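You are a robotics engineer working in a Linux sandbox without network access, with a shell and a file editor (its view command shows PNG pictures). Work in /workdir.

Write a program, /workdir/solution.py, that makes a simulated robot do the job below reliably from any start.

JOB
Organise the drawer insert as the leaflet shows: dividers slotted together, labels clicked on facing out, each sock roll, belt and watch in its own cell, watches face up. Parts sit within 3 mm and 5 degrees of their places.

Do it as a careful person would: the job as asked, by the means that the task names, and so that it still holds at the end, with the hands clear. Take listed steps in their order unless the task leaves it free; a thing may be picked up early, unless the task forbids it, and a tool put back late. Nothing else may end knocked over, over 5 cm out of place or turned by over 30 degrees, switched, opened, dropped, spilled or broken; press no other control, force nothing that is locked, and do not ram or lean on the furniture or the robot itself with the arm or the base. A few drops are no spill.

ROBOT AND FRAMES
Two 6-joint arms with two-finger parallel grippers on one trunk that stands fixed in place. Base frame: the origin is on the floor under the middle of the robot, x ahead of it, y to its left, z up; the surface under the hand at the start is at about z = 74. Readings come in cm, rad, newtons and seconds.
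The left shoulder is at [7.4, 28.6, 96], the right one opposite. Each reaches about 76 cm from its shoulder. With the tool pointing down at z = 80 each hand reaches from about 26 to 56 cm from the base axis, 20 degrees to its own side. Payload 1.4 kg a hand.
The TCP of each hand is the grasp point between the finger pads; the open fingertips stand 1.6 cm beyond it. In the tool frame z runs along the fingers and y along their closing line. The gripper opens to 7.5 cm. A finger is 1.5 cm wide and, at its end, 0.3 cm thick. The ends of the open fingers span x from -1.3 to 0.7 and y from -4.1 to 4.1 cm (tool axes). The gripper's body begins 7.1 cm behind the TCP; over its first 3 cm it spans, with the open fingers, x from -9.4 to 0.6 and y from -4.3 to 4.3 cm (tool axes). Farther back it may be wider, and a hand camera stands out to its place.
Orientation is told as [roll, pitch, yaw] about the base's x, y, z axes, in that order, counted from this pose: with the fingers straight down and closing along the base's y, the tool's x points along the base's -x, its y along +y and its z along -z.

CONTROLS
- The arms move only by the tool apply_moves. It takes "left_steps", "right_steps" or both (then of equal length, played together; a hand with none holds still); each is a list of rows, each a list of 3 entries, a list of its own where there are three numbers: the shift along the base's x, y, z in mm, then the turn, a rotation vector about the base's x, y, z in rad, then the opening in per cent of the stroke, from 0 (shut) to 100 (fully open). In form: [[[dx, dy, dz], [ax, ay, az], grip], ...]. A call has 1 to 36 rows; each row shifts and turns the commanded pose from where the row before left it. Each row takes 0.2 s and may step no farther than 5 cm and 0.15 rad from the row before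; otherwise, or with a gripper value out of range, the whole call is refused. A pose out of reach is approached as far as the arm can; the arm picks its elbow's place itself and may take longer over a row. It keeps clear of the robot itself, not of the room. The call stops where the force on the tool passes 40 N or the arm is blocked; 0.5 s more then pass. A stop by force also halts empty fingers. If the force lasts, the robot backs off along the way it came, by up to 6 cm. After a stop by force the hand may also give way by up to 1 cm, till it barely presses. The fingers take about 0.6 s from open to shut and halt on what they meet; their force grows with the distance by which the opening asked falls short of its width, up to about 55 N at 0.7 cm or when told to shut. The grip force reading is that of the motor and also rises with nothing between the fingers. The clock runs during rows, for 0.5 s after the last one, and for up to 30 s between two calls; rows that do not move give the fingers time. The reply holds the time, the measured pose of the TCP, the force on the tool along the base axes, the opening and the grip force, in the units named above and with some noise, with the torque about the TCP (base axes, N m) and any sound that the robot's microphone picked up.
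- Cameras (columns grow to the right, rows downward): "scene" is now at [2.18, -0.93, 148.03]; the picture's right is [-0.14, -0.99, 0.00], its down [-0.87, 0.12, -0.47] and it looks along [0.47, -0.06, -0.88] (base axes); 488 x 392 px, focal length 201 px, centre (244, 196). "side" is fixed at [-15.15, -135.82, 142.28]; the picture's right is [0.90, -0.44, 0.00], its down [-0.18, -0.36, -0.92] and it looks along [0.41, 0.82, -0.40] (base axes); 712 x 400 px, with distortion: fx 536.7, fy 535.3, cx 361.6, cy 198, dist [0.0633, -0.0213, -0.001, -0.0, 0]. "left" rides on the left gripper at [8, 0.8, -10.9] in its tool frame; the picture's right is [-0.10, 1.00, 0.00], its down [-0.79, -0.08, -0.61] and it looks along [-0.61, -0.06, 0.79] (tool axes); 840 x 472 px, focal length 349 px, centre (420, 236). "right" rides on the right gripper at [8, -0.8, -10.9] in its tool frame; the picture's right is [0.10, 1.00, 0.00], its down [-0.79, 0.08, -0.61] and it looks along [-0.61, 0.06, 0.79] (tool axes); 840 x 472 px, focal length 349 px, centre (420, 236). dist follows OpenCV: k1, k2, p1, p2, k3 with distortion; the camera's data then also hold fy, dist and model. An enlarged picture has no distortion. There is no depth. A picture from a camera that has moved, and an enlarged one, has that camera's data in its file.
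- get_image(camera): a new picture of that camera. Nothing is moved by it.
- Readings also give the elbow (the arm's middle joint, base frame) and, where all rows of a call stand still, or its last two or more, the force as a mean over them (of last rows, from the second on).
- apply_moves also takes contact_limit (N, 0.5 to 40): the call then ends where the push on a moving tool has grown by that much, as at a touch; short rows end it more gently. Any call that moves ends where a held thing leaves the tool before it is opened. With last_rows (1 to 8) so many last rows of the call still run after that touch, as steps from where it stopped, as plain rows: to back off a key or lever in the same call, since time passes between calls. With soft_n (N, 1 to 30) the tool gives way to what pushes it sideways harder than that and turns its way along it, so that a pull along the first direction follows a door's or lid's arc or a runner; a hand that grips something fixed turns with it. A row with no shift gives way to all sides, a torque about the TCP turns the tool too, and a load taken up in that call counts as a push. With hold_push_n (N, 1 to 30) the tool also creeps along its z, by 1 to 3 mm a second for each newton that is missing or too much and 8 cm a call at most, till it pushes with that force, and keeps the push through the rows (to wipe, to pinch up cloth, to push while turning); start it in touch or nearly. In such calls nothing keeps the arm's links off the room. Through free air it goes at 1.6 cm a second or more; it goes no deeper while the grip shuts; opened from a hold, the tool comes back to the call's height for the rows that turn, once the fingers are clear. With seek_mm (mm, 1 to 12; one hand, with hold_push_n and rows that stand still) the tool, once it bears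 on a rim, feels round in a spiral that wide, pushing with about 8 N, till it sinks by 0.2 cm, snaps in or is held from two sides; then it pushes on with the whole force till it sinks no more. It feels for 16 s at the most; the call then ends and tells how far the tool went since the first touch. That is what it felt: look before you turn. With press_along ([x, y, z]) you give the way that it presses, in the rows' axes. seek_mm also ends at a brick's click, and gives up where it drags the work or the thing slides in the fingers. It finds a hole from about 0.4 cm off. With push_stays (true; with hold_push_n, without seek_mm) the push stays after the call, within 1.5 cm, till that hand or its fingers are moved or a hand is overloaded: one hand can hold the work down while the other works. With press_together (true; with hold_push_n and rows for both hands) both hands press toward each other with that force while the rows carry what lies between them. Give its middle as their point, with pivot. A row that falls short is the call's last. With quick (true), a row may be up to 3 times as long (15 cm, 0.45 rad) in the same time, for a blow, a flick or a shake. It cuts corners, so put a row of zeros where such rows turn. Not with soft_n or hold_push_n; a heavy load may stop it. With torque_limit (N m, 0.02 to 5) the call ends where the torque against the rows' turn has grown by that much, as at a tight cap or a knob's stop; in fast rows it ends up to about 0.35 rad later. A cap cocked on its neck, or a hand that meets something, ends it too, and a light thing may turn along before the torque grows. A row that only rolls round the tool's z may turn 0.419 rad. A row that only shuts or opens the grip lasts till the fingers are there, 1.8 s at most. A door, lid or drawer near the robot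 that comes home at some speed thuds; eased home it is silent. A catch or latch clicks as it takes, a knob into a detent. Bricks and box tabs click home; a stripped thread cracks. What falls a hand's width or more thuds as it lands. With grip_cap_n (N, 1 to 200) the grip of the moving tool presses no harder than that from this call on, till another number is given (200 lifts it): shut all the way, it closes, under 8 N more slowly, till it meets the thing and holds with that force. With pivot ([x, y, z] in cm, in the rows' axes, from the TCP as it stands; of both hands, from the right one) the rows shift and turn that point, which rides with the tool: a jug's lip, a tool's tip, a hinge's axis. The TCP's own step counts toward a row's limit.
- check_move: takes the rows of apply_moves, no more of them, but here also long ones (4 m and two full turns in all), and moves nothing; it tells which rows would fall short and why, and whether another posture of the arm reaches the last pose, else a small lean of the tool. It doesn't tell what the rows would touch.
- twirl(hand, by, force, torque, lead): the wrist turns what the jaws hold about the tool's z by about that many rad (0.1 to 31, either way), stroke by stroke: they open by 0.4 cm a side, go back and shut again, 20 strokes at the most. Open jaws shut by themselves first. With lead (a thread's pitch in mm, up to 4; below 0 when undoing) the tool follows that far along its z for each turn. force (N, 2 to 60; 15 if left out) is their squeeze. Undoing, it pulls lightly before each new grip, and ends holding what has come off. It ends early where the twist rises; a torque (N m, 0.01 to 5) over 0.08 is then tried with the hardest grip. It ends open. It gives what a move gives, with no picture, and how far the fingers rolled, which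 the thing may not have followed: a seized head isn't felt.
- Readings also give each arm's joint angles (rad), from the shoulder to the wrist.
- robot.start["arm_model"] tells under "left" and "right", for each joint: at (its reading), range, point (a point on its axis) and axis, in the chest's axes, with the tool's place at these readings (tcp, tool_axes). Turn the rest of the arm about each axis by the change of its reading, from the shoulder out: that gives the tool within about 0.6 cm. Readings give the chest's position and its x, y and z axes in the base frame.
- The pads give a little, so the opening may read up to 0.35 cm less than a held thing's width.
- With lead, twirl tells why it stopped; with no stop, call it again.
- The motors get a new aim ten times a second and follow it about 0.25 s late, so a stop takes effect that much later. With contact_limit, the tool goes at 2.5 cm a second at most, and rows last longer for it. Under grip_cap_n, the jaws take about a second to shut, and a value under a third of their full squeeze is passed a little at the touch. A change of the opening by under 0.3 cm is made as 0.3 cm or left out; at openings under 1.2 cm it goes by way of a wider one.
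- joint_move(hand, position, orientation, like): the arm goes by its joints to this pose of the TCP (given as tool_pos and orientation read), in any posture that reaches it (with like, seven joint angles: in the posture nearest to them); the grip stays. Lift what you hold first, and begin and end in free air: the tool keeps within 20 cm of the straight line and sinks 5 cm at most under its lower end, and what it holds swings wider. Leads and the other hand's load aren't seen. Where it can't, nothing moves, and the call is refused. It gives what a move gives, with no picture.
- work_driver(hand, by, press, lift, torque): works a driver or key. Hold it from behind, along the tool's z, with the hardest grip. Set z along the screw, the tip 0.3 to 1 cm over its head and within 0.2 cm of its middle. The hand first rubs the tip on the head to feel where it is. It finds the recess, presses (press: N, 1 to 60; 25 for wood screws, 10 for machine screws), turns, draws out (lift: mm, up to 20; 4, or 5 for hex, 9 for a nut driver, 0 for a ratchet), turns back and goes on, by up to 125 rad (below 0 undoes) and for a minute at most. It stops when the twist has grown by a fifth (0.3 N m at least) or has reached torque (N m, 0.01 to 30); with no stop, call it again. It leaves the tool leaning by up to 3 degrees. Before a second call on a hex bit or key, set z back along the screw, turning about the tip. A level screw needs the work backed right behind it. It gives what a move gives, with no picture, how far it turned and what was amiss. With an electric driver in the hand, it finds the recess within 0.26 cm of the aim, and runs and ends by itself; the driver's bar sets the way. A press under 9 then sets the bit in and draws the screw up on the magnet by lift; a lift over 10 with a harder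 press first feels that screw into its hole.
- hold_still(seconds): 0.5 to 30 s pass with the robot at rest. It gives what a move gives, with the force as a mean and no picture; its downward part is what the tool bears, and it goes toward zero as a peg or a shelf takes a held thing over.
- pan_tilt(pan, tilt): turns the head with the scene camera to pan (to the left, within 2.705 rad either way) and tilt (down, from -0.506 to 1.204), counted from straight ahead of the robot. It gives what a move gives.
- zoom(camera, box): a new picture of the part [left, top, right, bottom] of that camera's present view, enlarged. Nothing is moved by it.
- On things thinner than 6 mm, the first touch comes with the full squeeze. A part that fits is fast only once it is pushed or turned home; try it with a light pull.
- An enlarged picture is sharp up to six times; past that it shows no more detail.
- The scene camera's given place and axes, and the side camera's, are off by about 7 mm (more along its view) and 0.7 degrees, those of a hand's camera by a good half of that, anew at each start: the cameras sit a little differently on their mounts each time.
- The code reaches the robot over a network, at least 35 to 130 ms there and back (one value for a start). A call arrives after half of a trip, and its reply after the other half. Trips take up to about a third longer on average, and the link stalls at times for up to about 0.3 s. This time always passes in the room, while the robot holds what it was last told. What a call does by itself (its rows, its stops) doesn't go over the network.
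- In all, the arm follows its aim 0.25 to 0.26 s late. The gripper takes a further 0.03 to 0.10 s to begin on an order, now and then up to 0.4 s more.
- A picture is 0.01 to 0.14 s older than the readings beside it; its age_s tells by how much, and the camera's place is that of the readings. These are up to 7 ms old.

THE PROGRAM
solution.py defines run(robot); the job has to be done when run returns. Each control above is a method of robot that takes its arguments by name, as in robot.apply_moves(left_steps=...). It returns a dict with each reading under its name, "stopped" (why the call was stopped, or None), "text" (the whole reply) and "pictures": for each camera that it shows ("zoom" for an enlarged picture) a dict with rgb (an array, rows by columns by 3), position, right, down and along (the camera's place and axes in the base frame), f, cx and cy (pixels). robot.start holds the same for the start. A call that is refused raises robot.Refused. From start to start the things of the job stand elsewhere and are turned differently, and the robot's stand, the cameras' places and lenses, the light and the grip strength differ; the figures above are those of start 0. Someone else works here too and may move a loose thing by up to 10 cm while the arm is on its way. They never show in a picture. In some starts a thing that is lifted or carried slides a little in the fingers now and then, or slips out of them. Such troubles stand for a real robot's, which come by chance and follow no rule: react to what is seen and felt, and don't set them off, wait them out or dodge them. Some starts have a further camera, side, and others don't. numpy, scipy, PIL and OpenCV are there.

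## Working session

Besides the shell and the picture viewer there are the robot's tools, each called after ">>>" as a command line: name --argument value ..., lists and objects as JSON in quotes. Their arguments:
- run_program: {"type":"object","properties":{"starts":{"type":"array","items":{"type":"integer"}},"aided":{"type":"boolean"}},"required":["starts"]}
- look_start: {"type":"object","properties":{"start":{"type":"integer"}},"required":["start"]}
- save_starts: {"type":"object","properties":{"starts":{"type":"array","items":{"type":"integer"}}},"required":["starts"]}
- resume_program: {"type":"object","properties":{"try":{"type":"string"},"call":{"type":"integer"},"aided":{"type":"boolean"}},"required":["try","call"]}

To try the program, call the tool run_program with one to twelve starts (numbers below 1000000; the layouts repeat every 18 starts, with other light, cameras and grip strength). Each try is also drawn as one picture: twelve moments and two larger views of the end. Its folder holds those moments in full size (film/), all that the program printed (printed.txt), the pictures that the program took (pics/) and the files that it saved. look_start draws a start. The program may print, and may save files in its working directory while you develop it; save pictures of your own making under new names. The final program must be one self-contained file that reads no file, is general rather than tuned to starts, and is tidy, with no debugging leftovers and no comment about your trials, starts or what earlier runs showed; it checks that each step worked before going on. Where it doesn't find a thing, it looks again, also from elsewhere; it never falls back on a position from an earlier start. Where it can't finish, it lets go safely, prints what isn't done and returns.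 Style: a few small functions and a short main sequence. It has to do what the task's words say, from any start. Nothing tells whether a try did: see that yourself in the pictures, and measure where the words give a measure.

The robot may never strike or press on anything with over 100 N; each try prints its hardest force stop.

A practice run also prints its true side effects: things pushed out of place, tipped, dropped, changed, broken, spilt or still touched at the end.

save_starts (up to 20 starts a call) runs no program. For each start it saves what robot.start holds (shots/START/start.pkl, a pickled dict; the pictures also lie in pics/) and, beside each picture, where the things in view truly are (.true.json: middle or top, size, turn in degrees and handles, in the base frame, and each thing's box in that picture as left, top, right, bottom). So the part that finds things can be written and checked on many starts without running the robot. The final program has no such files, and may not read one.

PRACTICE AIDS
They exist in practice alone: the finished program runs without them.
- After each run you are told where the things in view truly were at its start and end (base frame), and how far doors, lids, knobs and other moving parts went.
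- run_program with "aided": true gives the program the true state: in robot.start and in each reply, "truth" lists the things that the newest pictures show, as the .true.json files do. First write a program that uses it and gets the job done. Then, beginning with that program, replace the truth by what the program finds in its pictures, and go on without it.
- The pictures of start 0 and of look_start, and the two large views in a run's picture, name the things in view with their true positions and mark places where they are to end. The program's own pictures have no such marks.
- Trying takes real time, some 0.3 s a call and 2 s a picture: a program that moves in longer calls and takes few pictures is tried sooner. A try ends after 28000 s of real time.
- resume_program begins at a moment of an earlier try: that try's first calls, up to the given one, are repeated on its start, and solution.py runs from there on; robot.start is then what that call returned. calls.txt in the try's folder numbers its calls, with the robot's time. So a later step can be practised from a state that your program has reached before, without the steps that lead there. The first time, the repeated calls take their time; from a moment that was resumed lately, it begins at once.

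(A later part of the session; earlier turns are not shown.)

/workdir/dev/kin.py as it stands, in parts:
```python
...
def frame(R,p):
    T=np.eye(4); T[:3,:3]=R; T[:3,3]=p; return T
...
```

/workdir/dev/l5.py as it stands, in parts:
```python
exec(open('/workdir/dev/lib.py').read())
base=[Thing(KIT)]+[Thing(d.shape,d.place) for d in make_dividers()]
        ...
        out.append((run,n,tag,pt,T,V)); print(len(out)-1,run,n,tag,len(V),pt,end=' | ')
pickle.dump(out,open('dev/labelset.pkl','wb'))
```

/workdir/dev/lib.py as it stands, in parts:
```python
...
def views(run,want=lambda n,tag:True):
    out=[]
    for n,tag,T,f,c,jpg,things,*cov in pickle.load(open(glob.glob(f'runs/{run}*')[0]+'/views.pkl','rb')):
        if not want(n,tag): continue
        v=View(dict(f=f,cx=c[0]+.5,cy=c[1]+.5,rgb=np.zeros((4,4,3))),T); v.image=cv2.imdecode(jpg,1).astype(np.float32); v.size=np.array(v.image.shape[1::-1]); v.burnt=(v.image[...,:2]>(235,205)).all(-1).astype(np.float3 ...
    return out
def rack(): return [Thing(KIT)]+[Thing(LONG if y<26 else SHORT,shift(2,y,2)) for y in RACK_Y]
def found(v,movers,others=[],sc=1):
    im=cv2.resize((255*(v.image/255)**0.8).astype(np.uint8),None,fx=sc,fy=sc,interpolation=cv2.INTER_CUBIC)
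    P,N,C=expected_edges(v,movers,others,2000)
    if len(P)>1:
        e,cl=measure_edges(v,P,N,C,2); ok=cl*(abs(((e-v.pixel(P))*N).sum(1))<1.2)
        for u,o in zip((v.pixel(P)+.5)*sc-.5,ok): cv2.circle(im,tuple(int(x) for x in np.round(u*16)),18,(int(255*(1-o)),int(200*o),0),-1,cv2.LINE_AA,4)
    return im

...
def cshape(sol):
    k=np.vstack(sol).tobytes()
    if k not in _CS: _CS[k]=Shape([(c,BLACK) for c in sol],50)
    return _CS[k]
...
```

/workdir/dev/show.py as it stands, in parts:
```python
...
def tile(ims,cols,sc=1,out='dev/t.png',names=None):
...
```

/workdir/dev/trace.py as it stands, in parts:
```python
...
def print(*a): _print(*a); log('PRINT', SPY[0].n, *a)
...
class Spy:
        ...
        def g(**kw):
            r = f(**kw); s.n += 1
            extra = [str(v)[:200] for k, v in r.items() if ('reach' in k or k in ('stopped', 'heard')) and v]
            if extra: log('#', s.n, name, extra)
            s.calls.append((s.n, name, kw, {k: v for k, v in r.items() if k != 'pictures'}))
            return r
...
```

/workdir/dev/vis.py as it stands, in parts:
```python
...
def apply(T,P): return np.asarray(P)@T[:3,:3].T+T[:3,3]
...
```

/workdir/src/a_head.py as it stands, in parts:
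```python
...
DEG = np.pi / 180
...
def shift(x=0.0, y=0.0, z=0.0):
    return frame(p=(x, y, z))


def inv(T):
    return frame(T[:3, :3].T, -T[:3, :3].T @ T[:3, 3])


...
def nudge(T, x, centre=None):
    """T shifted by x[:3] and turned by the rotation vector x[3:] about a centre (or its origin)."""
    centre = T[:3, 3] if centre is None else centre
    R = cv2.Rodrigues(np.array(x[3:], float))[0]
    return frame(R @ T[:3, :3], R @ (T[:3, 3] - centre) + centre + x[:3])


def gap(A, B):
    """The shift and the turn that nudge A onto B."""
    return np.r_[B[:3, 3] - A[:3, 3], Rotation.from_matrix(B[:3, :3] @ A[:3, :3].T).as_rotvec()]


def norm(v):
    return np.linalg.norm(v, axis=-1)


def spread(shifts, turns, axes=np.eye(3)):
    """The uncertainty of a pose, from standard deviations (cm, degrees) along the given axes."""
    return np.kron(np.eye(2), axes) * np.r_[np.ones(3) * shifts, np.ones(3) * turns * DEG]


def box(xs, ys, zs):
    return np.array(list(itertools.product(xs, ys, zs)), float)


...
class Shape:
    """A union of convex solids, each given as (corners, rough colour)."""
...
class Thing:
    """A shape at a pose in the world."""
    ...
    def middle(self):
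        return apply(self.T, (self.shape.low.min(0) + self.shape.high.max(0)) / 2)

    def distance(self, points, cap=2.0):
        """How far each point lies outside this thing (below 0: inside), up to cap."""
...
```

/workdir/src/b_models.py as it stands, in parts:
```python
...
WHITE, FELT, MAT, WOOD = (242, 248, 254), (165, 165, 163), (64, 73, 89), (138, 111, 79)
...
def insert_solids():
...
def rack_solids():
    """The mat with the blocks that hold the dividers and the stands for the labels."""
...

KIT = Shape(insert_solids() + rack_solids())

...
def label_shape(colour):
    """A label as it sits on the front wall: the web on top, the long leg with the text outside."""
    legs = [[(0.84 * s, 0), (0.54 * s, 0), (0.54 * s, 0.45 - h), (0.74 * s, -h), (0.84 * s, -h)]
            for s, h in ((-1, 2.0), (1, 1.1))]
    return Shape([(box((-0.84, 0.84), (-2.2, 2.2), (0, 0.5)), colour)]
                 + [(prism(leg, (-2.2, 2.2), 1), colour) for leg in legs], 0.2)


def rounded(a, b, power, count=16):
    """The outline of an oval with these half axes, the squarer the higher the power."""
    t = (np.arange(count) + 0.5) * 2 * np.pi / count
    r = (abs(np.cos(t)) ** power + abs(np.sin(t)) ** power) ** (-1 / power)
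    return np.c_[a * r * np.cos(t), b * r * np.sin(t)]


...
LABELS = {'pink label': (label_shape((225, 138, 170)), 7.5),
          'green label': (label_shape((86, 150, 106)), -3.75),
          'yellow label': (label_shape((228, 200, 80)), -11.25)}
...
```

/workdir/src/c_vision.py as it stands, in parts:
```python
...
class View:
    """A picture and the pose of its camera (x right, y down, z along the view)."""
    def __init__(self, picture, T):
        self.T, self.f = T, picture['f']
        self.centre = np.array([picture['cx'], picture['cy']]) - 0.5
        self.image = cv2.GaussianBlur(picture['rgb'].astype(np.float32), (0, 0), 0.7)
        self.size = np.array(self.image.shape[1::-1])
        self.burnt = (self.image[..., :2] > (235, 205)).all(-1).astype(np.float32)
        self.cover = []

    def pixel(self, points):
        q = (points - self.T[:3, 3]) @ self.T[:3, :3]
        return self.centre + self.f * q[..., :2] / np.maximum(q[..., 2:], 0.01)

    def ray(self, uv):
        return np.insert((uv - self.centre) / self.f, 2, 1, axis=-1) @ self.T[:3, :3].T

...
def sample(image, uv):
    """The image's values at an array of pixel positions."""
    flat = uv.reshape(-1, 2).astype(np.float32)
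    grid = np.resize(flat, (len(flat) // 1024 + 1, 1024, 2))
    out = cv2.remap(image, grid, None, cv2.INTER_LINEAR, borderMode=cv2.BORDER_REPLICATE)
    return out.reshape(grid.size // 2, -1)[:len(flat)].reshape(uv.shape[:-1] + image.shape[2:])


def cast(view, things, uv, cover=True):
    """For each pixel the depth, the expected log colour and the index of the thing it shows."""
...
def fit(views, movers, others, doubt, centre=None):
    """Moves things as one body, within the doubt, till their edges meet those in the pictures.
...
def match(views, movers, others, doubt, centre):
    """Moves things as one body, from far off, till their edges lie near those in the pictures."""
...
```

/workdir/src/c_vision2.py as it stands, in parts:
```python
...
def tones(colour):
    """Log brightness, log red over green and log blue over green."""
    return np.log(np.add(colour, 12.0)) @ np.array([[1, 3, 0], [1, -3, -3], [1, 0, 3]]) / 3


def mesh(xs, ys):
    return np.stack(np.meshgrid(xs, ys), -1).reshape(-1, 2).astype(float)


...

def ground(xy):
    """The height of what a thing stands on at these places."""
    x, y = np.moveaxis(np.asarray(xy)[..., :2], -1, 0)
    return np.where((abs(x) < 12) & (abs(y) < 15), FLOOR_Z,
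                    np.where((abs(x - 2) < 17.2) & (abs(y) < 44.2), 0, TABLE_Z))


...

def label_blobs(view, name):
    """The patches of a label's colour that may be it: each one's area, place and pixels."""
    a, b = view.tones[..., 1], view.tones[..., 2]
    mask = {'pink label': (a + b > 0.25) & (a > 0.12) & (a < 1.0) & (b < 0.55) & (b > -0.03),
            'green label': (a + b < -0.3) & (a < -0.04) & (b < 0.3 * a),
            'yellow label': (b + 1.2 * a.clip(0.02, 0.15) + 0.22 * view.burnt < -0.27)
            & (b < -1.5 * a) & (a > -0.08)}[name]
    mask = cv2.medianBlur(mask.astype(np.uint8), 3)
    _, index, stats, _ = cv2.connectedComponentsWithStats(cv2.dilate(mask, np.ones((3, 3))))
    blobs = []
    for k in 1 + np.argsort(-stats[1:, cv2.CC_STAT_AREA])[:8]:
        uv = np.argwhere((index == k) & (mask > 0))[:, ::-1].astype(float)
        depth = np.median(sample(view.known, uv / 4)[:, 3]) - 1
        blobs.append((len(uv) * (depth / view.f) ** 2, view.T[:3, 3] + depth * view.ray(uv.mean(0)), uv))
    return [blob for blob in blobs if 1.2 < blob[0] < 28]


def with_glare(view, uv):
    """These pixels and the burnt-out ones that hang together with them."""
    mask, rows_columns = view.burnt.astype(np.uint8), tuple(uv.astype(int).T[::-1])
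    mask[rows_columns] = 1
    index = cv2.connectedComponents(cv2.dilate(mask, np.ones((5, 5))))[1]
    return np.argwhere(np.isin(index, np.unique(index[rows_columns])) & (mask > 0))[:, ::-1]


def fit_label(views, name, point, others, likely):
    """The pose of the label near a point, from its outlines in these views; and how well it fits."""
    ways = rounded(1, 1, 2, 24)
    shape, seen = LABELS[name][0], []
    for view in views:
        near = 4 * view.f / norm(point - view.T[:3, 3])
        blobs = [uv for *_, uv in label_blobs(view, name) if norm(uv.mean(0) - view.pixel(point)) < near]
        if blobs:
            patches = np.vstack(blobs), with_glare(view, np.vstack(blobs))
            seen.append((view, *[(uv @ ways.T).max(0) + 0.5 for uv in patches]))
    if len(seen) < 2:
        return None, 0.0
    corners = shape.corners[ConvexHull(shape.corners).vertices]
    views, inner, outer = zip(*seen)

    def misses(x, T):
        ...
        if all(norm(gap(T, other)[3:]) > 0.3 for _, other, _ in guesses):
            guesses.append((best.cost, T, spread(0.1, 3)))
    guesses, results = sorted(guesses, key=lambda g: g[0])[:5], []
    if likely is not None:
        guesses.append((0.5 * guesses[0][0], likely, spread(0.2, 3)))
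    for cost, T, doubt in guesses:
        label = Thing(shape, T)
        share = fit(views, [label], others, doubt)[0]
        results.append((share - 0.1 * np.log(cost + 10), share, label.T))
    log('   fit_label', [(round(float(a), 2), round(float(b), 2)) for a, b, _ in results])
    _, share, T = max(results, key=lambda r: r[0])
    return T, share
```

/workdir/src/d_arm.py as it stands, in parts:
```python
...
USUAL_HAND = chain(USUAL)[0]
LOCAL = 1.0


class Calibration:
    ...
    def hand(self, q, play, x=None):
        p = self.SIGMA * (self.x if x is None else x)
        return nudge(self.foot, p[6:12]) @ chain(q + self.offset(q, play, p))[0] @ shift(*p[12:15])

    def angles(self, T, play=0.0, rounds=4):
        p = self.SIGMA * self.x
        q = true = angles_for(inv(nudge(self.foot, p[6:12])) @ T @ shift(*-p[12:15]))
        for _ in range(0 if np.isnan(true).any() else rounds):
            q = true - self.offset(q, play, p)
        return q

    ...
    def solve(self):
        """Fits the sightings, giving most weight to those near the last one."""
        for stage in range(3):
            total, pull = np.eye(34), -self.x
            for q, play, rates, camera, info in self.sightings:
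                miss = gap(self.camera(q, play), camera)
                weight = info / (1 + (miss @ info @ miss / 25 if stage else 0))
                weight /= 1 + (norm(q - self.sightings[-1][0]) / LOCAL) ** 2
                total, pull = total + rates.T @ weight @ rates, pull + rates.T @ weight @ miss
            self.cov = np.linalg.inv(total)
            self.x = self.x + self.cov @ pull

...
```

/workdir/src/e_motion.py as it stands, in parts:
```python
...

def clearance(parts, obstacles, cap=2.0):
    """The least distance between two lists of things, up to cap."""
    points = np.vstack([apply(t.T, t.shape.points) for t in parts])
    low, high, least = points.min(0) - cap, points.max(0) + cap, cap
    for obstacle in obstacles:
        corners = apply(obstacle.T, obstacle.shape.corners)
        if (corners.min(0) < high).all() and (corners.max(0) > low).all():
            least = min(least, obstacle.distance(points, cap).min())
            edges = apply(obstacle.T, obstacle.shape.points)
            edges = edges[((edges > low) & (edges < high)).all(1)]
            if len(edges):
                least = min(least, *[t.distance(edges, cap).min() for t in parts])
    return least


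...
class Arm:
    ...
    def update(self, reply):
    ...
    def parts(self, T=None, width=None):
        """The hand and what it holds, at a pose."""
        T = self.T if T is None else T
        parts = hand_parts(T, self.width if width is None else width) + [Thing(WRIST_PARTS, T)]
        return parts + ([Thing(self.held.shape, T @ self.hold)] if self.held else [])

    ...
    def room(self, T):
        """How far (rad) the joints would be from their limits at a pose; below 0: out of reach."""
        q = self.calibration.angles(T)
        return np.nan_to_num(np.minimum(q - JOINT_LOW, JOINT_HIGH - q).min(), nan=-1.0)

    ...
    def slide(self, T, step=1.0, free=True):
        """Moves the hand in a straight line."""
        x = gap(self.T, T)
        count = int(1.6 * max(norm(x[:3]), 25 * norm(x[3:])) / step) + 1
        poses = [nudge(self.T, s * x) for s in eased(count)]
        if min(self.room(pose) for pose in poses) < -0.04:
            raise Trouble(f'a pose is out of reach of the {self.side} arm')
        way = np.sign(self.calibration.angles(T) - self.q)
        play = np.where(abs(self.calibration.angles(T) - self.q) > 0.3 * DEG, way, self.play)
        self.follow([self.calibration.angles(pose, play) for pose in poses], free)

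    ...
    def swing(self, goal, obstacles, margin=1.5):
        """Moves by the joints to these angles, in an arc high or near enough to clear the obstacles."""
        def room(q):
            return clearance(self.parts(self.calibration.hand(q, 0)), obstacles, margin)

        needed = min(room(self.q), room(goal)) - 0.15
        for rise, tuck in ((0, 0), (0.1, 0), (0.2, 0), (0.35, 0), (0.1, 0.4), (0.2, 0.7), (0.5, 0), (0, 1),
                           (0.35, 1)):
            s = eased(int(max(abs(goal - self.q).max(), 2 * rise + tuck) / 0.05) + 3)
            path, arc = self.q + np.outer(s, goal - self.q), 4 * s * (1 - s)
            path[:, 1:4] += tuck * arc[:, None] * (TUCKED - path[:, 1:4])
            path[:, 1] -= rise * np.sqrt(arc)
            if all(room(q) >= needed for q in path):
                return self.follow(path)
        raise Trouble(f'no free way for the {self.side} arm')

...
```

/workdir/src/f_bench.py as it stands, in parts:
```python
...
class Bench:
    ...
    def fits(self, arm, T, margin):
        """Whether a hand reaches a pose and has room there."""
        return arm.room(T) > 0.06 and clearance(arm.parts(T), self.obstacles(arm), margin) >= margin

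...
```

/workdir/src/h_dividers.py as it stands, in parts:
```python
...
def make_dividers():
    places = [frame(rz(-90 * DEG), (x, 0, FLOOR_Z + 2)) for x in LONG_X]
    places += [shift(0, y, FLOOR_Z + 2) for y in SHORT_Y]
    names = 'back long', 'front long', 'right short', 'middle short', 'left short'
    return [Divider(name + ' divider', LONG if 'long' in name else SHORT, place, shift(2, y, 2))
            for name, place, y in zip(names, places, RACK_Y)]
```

```bash
cd /workdir && python - <<'E'
s=open('src/c_vision2.py').read()
a=s.index('def label_blobs')
s=s[:a]+'''def label_blobs(view, name):
    """The patches of a label's colour that may be it: each one's area, place and pixels."""
    a, b, glare = view.tones[..., 1], view.tones[..., 2], view.image[..., 0] > 240
    mask = {'pink label': (a + b > 0.25) & (a > 0.12) & (a < 1.0) & (b < 0.55) & (b > -0.03),
            'green label': (a + b < -0.3) & (a < -0.04) & (b < 0.3 * a),
            'yellow label': (b + 1.2 * a.clip(0.02, 0.15) + 0.18 * glare < -0.27)
            & (b < -1.5 * a) & (a > -0.08)}[name]
    mask = cv2.medianBlur(mask.astype(np.uint8), 3)
    _, index, stats, _ = cv2.connectedComponentsWithStats(cv2.dilate(mask, np.ones((3, 3))))
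    blobs = []
    for k in 1 + np.argsort(-stats[1:, cv2.CC_STAT_AREA])[:8]:
        uv = np.argwhere((index == k) & (mask > 0))[:, ::-1]
        depth = np.median(sample(view.known, uv / 4)[:, 3]) - 1
        blobs.append((len(uv) * (depth / view.f) ** 2, view.T[:3, 3] + depth * view.ray(uv.mean(0)), uv))
    return [blob for blob in blobs if 1.2 < blob[0] < 28]


def label_signs(view, name, point):
    """A map of what speaks for a label near a point: 1 on it, -1 off it, 0 where glare hides which."""
    near = 4 * view.f / norm(point - view.T[:3, 3])
    own = np.zeros(view.burnt.shape, bool)
    for *_, uv in label_blobs(view, name):
        own[uv[:, 1], uv[:, 0]] = norm(uv.mean(0) - view.pixel(point)) < near

    def joined(more):
        index = cv2.connectedComponents(cv2.dilate(np.uint8(own | more), np.ones((5, 5))))[1]
        return (own | more) & np.isin(index, np.unique(index[own]))

    burnt = (view.burnt > 0) & (view.image[..., 2] > (0 if 'yellow' in name else 230))
    mat = cv2.erode(np.uint8(norm(view.known[..., :3] - tones(MAT)) < 0.01), np.ones((3, 3)))
    mat = np.kron(mat, np.ones((4, 4)))[:len(own), :own.shape[1]] > 0
    own = joined(burnt & mat)
    return own * np.float32(1) + joined(burnt) - 1


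def agreement(view, signs, thing, others):
    """How well the visible part of a thing covers the signs for it, up to 1."""
    outline = view.pixel(apply(thing.T, thing.shape.corners)).clip(0, view.size)
    uv = mesh(*[np.arange(low, high + 1, 2) for low, high in zip(outline.min(0), outline.max(0))])
    uv = uv[cast(view, [thing] + others, uv)[2] == 0]
    return 4 * sample(signs, uv).sum() / max((signs > 0).sum(), 2 * len(uv)) if len(uv) else 0.0


def fit_label(views, name, point, others, likely):
    """The pose of the label near a point, from its outlines in these views; and how well it fits."""
    shape, ways = LABELS[name][0], rounded(1, 1, 2, 24)
    seen = {view: label_signs(view, name, point) for view in views}
    views = [view for view in views if seen[view].max() > 0]
    if len(views) < 2:
        return None, 0.0
    corners = shape.corners[ConvexHull(shape.corners).vertices]
    inner, outer = [np.array([(np.argwhere(seen[view] >= sign)[:, ::-1] @ ways.T).max(0) + 0.5
                              for view in views]) for sign in (1, 0)]

    def misses(x, T):
        points = apply(nudge(T, x), corners)
        far = np.array([(view.pixel(points) @ ways.T).max(0) for view in views])
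        over = 0.1 * (far - inner) + 0.9 * np.minimum(far - inner, 0) + 0.5 * (far - outer).clip(0)
        return np.r_[over.ravel(), 30 * np.minimum(points[:, 2] - ground(points, -0.3), 0)]

    guesses = []
    for R in Rotation.create_group('O').as_matrix():
        best = least_squares(misses, np.zeros(6), loss='soft_l1', max_nfev=25, args=[frame(R, point)])
        T = nudge(frame(R, point), best.x)
        if all(norm(gap(T, other)[3:]) > 0.3 for _, other in guesses):
            guesses.append((best.cost, T))
    guesses, results = [T for _, T in sorted(guesses, key=lambda g: g[0])[:6]], []
    for T, afar in itertools.product(guesses + [likely] * (likely is not None), (False, True)):
        label = Thing(shape, T)
        if afar:
            match(views, [label], others, spread(0.2, 8), label.middle())
        share = fit(views, [label], others, spread(0.1, 3), label.middle())[0]
        covered = np.mean([agreement(view, seen[view], label, others) for view in views])
        afloat = max(0, abs(clearance([label], others)) - 0.1)
        results.append((share + covered - afloat + 0.08 * (T is likely), share, label.T, covered, afloat))
    results.sort(key=lambda r: -r[0])
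    log('   fit_label', *[np.r_[r[:2], r[3:]] for r in results[:1] + [r for r in results if norm(gap(r[2], results[0][2])[3:]) > 0.5][:1]])
    return results[0][2], results[0][1]
'''
s=s.replace('''def ground(xy):''','''def ground(xy, rim=0.2):''').replace("(abs(x - 2) < 17.2) & (abs(y) < 44.2)","(abs(x - 2) < 17 + rim) & (abs(y) < 44 + rim)").replace("(abs(x) < 12) & (abs(y) < 15)","(abs(x) < 12) & (abs(y) < 15)")
open('src/c_vision2.py','w').write(s)
s=open('src/c_vision.py').read()
s=s.replace("(self.image[..., :2] > (235, 205)).all(-1)","(self.image[..., :2].min(-1) > 232)")
open('src/c_vision.py','w').write(s)
s=open('dev/lib.py').read()
s=s.replace("(v.image[...,:2]>(235,205)).all(-1)","(v.image[...,:2].min(-1)>232)")
open('dev/lib.py','w').write(s)
E
cat > dev/l6.py <<'E'
exec(open('/workdir/dev/lib.py').read())
def log(*a): print(*a[1:],end=' ')
base=[Thing(Shape(insert_solids()+rack_solids()))]+[Thing(d.shape,d.place) for d in make_dividers()]
SET=pickle.load(open('dev/labelset.pkl','rb'))
def mk(d):
    v=View.__new__(View); v.__dict__.update(d); v.image=v.image.astype(np.float32); v.tones=v.tones.astype(np.float32); v.burnt=(v.image[...,:2].min(-1)>232).astype(np.float32); v.cover=[Thing(cshape(s),U) for U,s in v.cover]; return v
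ims=[]
for k in [int(a) for a in sys.argv[1:]] or range(2,len(SET)):
    run,n,tag,pt,old,V=SET[k]; V=[mk(d) for d in V]; print(k,tag[:3],end=' ')
    t=time.time(); T,sh=fit_label(V,tag,pt+[.5,-.5,.3],base,None)
    print(sh and T[2,:3],old is not None and sh and 'diff %.2f %.0f'%(norm(gap(old,T)[:3]),norm(gap(old,T)[3:])/DEG),'t%.0f'%(time.time()-t))
    for v in V:
        im=found(v,[Thing(LABELS[tag][0],T if sh else shift(z=-9))],base,1.5)[45:255,75:285].copy(); cv2.putText(im,str(k),(170,200),0,.6,(0,255,255),2); ims.append(im)
if sys.argv[1:]: tile(ims,6)
E
python dev/l6.py
```

```text
2 gre [1.56 0.66 0.9  0.  ] [1.31 0.58 0.93 0.19] [-0.04 -0.03  1.  ] diff 0.03 1 t5
3 gre [0.67 0.66 0.01 0.  ] [0.08 0.45 0.03 0.4 ] [-0.01 -0.    1.  ] diff 0.00 0 t4
4 yel [1.84 0.92 0.92 0.  ] [1.3  0.55 0.83 0.08] [ 1.    0.01 -0.01] diff 0.01 0 t3
5 yel [1.55 0.66 0.89 0.  ] [1.31 0.57 0.88 0.13] [-0.05 -0.03  1.  ] diff 0.03 3 t4
6 yel [0.25 0.34 0.31 0.4 ] [0.17 0.23 0.34 0.4 ] [-0.38 -0.75 -0.54] diff 0.95 144 t3
7 pin [1.65 0.69 0.95 0.  ] [1.44 0.66 0.78 0.  ] [0.97 0.1  0.23] diff 0.01 0 t5
8 pin [1.74 0.9  0.84 0.  ] [0.89 0.6  0.67 0.38] [-0.01  0.01  1.  ] diff 0.00 0 t5
9 gre [1.48 0.55 0.93 0.  ] [1.36 0.52 0.84 0.  ] [0.98 0.12 0.17] diff 0.08 3 t4
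10 gre [1.63 0.72 0.92 0.  ] [1.33 0.63 0.88 0.19] [-0.    0.01  1.  ] diff 0.01 0 t4
11 yel [1.66 0.89 0.77 0.  ] [1.64 0.84 0.8  0.  ] [-0. -0.  1.] diff 0.01 0 t4
12 pin [1.62 0.71 0.91 0.  ] [1.28 0.62 0.69 0.03] [0.97 0.07 0.25] diff 0.01 0 t4
13 pin [1.56 0.77 0.79 0.  ] [0.84 0.59 0.62 0.37] [ 0.01 -0.02  1.  ] diff 0.01 180 t4
14 gre [1.66 0.73 0.93 0.  ] [1.44 0.54 0.9  0.  ] [1.   0.   0.01] diff 0.01 1 t4
15 gre [1.6  0.78 0.82 0.  ] [1.38 0.73 0.84 0.19] [-0.02  0.    1.  ] diff 0.00 0 t4
16 yel [1.44 0.64 0.79 0.  ] [1.22 0.5  0.73 0.  ] [ 1.    0.01 -0.01] diff 0.03 1 t4
17 yel [1.76 0.82 0.94 0.  ] [1.46 0.63 0.84 0.  ] [ 1.    0.   -0.01] diff 0.00 0 t4
18 yel [1.51 0.77 0.74 0.  ] [1.35 0.74 0.7  0.09] [-0.06  0.01  1.  ] diff 0.01 2 t3
19 pin [1.65 0.88 0.78 0.  ] [1.23 0.57 0.71 0.06] [1. 0. 0.] diff 0.44 13 t4
20 gre [1.52 0.68 0.84 0.  ] [1.08 0.58 0.8  0.29] [ 1.   -0.    0.09] diff 0.05 3 t3
21 gre [1.73 0.85 0.88 0.  ] [1.25 0.46 0.81 0.02] [1.   0.   0.01] diff 0.00 0 t3
22 gre [1.54 0.67 0.88 0.01] [1.52 0.6  0.92 0.  ] [ 0.06 -0.02  1.  ] diff 0.06 180 t4
23 yel [1.6  0.87 0.73 0.  ] [1.17 0.52 0.65 0.  ] [1. 0. 0.] diff 0.01 0 t4
24 yel [1.85 0.95 0.9  0.  ] [1.22 0.76 0.74 0.29] [ 1. -0.  0.] diff 0.02 0 t4
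25 yel [1.53 0.79 0.74 0.  ] [1.42 0.76 0.71 0.06] [-0.06  0.02  1.  ] diff 0.02 2 t3
26 pin [1.75 0.88 0.86 0.  ] [1.39 0.57 0.81 0.  ] [1.   0.   0.01] diff 0.01 0 t4
27 pin [1.46 0.66 0.79 0.  ] [1.14 0.45 0.69 0.  ] [ 0.97  0.2  -0.14] diff 1.33 170 t5
28 pin [1.44 0.65 0.8  0.  ] [1.15 0.44 0.71 0.  ] [ 0.97  0.2  -0.14] diff 0.00 0 t4
29 gre [1.52 0.59 0.93 0.  ] [1.28 0.42 0.86 0.  ] [0.95 0.31 0.03] diff 0.03 0 t4
30 gre [1.32 0.74 0.86 0.27] [0.77 0.58 0.58 0.39] [0.22 0.   0.97] diff 0.17 180 t5
31 yel [1.25 0.71 0.54 0.  ] [0.96 0.59 0.37 0.  ] [ 1.   -0.   -0.01] False t5
32 yel [1.23 0.65 0.57 0.  ] [0.96 0.63 0.61 0.28] [ 1.  0. -0.] False t4
33 yel [1.04 0.68 0.37 0.  ] [0.74 0.64 0.38 0.28] [ 1.   -0.   -0.01] False t4
34 yel 0.0 0.0 t0
35 pin [1.77 0.84 0.93 0.  ] [1.44 0.63 0.82 0.  ] [ 1.    0.   -0.01] diff 0.00 0 t3
36 pin [1.27 0.66 0.73 0.12] [0.65 0.47 0.57 0.39] [ 0.12 -0.02  0.99] diff 0.05 180 t3
37 yel 0.0 0.0 t0
38 yel 0.0 0.0 t0
```

```bash
cd /workdir && cat > dev/l7.py <<'E'
exec(open('/workdir/dev/l6.py').read().split('ims=[]')[0])
ims=[]
for k in (11,13,22,30,36,18,8,10):
    run,n,tag,pt,T,V=SET[k]; V=[mk(d) for d in V]
    v=max(V,key=lambda v:-(apply(inv(T),v.T[:3,3])/norm(v.T[:3,3]-T[:3,3]))[0])
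    g=mesh(np.arange(2.5,-2.5,-1/80),np.arange(0.75,-2.25,-1/80)); P=apply(T,np.c_[np.full(len(g),-.84),g])
    im=(255*(sample(v.image,v.pixel(P)).reshape(240,400,3)/255)**.7).astype(np.uint8)
    for y in range(40,400,80): im[::6,y]=(255,0,0)
    for z in range(60,240,80): im[z,::6]=(255,0,0)
    ims.append(im)
tile(ims,3)
E
python dev/l7.py
```

```text
(no output)
```

View /workdir/dev/t.png

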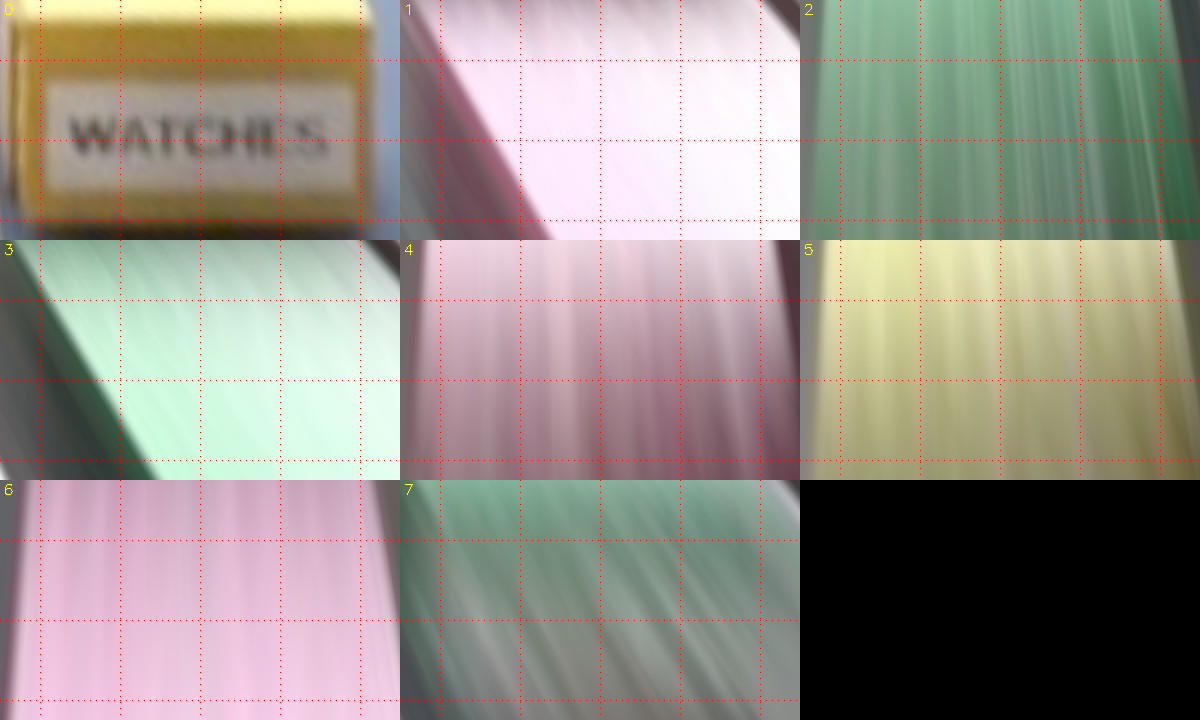

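```bash
cd /workdir && python - <<'E'
def sub(f,*pairs):
    s=open(f).read()
    for a,b in zip(pairs[::2],pairs[1::2]):
        assert s.count(a)==1,(f,a,s.count(a)); s=s.replace(a,b)
    open(f,'w').write(s)
open('dev/sub.py','w').write('''def sub(f,*pairs):
    s=open(f).read()
    for a,b in zip(pairs[::2],pairs[1::2]):
        assert s.count(a)==1,(f,a,s.count(a)); s=s.replace(a,b)
    open(f,'w').write(s)
def between(f,a,b,new):
    s=open(f).read(); i=s.index(a); j=s.index(b,i) if b else len(s); open(f,'w').write(s[:i]+new+s[j:])
''')
sub('src/b_models.py','''    return Shape([(box((-0.84, 0.84), (-2.2, 2.2), (0, 0.5)), colour)]
''','''    return Shape([(box((-0.84, 0.84), (-2.2, 2.2), (0, 0.5)), colour),
                  (box((-0.85, -0.7), (-1.93, 1.93), (-0.25, -1.65)), WHITE)]
''','KIT = Shape(insert_solids() + rack_solids())','INSERT, RACK = Shape(insert_solids()), Shape(rack_solids())')
sub('src/c_vision2.py','''    """How well the visible part of a thing covers the signs for it, up to 1."""''','''    """How well a label's visible part, but not its white text field, covers the signs for it; up to 1."""''',
'''    uv = uv[cast(view, [thing] + others, uv)[2] == 0]
    return 4 * sample(signs, uv).sum() / max((signs > 0).sum(), 2 * len(uv)) if len(uv) else 0.0
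''','''    _, colour, index = cast(view, [thing] + others, uv)
    weight = (index == 0) * np.where(np.ptp(colour, axis=1) < 0.15, -1, 4)
    return sample(signs, uv) @ weight / max((signs > 0).sum(), weight.sum() / 2)
''',
'''    """The pose of the label near a point, from its outlines in these views; and how well it fits."""''','''    """The pose of the label near a point, how well it fits these views and how much better than others."""''',
"        return None, 0.0\n","        return None, 0.0, 0.0\n",
"0.08 * (T is likely)","0.15 * (T is likely)",
'''    results.sort(key=lambda r: -r[0])
    log('   fit_label', *[np.r_[r[:2], r[3:]] for r in results[:1] + [r for r in results if norm(gap(r[2], results[0][2])[3:]) > 0.5][:1]])
    return results[0][2], results[0][1]
''','''    score, share, T = max(results, key=lambda r: r[0])
    log('   fit_label', round(score, 2))
    return T, share, score - max([0] + [r[0] for r in results if norm(gap(r[2], T)[3:]) > 0.5])
''',", share, label.T, covered, afloat))",", share, label.T))")

# ---- motion
sub('src/e_motion.py','''def clearance(parts, obstacles, cap=2.0):
    """The least distance between two lists of things, up to cap."""
    points = np.vstack([apply(t.T, t.shape.points) for t in parts])
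    low, high, least = points.min(0) - cap, points.max(0) + cap, cap
    for obstacle in obstacles:
        corners = apply(obstacle.T, obstacle.shape.corners)
        if (corners.min(0) < high).all() and (corners.max(0) > low).all():
            least = min(least, obstacle.distance(points, cap).min())
            edges = apply(obstacle.T, obstacle.shape.points)
            edges = edges[((edges > low) & (edges < high)).all(1)]
            if len(edges):
                least = min(least, *[t.distance(edges, cap).min() for t in parts])
    return least
''','''def clearances(parts, obstacles, cap):
    """The least distance of each obstacle from these things, up to cap."""
    points = np.vstack([apply(t.T, t.shape.points) for t in parts])
    low, high, least = points.min(0) - cap, points.max(0) + cap, np.full(len(obstacles), float(cap))
    for k, obstacle in enumerate(obstacles):
        corners = apply(obstacle.T, obstacle.shape.corners)
        if (corners.min(0) < high).all() and (corners.max(0) > low).all():
            least[k] = obstacle.distance(points, cap).min()
            edges = apply(obstacle.T, obstacle.shape.points)
            edges = edges[((edges > low) & (edges < high)).all(1)]
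            if len(edges):
                least[k] = min(least[k], *[t.distance(edges, cap).min() for t in parts])
    return least


def clearance(parts, obstacles, cap=2.0):
    return clearances(parts, obstacles, cap).min()
''',
"return clearance(self.parts(self.calibration.hand(q, 0)), obstacles, margin)","return clearances(self.parts(self.calibration.hand(q, 0)), obstacles, margin)",
"needed = min(room(self.q), room(goal)) - 0.15","needed = np.minimum(room(self.q), room(goal))\n        needed = np.minimum(needed - 0.15, 0.7 * needed)",
"if all(room(q) >= needed for q in path):","if all((room(q) >= needed).all() for q in path):",
"        q = self.calibration.angles(T)\n        return np.nan_to_num","        q = self.calibration.angles(T, rounds=1)\n        return np.nan_to_num",
'''        way = np.sign(self.calibration.angles(T) - self.q)
        play = np.where(abs(self.calibration.angles(T) - self.q) > 0.3 * DEG, way, self.play)
''','''        change = self.calibration.angles(T) - self.q
        play = np.where(abs(change) > 0.3 * DEG, np.sign(change), self.play)
''')
sub('src/d_arm.py','LOCAL = 1.0\n','',"/ LOCAL) ** 2","/ 0.6) ** 2")
E
grep -n "KIT\|\.kit" src/*.py dev/trace.py dev/lib.py dev/mock.py | grep -v "^src/f_"; sed -i 's/^def rack():/KIT=Shape(insert_solids()+rack_solids())\ndef rack():/' dev/lib.py; sed -i 's/T,sh=fit_label(V,tag,pt+\[.5,-.5,.3\],base,None)/T,sh,mg=fit_label(V,tag,pt+[.5,-.5,.3],base,None); print("%.2f %.2f"%(sh,mg),end=" ")/' dev/l6.py; python dev/l6.py 11 9 18 31 33 7 10 5
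```

```text
src/i_labels.py:60:        others = [t for t in bench.things(self) if t is not bench.kit]
src/j_items.py:34:        turns, others = np.arange(4) * 90 * DEG, [t for t in bench.things(self) if t is not bench.kit]
dev/trace.py:33:    keep(s, 'look', v, s.things(s.kit, UNSEEN)); return v
dev/lib.py:23:def rack(): return [Thing(KIT)]+[Thing(LONG if y<26 else SHORT,shift(2,y,2)) for y in RACK_Y]
11 yel 1.82 0.88 0.18 [-0.  0.  1.] diff 0.03 0 t3
9 gre 1.48 0.56 0.39 [0.98 0.12 0.17] diff 0.08 3 t3
18 yel 1.48 0.79 0.35 [ 0.1 -0.   1. ] diff 0.25 7 t3
31 yel 1.25 0.71 0.34 [ 1.   -0.   -0.01] False t3
33 yel 1.05 0.68 0.30 [ 1.   -0.   -0.01] False t3
7 pin 1.65 0.70 0.39 [0.97 0.1  0.23] diff 0.01 0 t3
10 gre 1.66 0.73 0.46 [-0.  0.  1.] diff 0.02 0 t3
5 yel 1.41 0.53 0.35 [-0.03 -0.    1.  ] diff 0.06 1 t3
```

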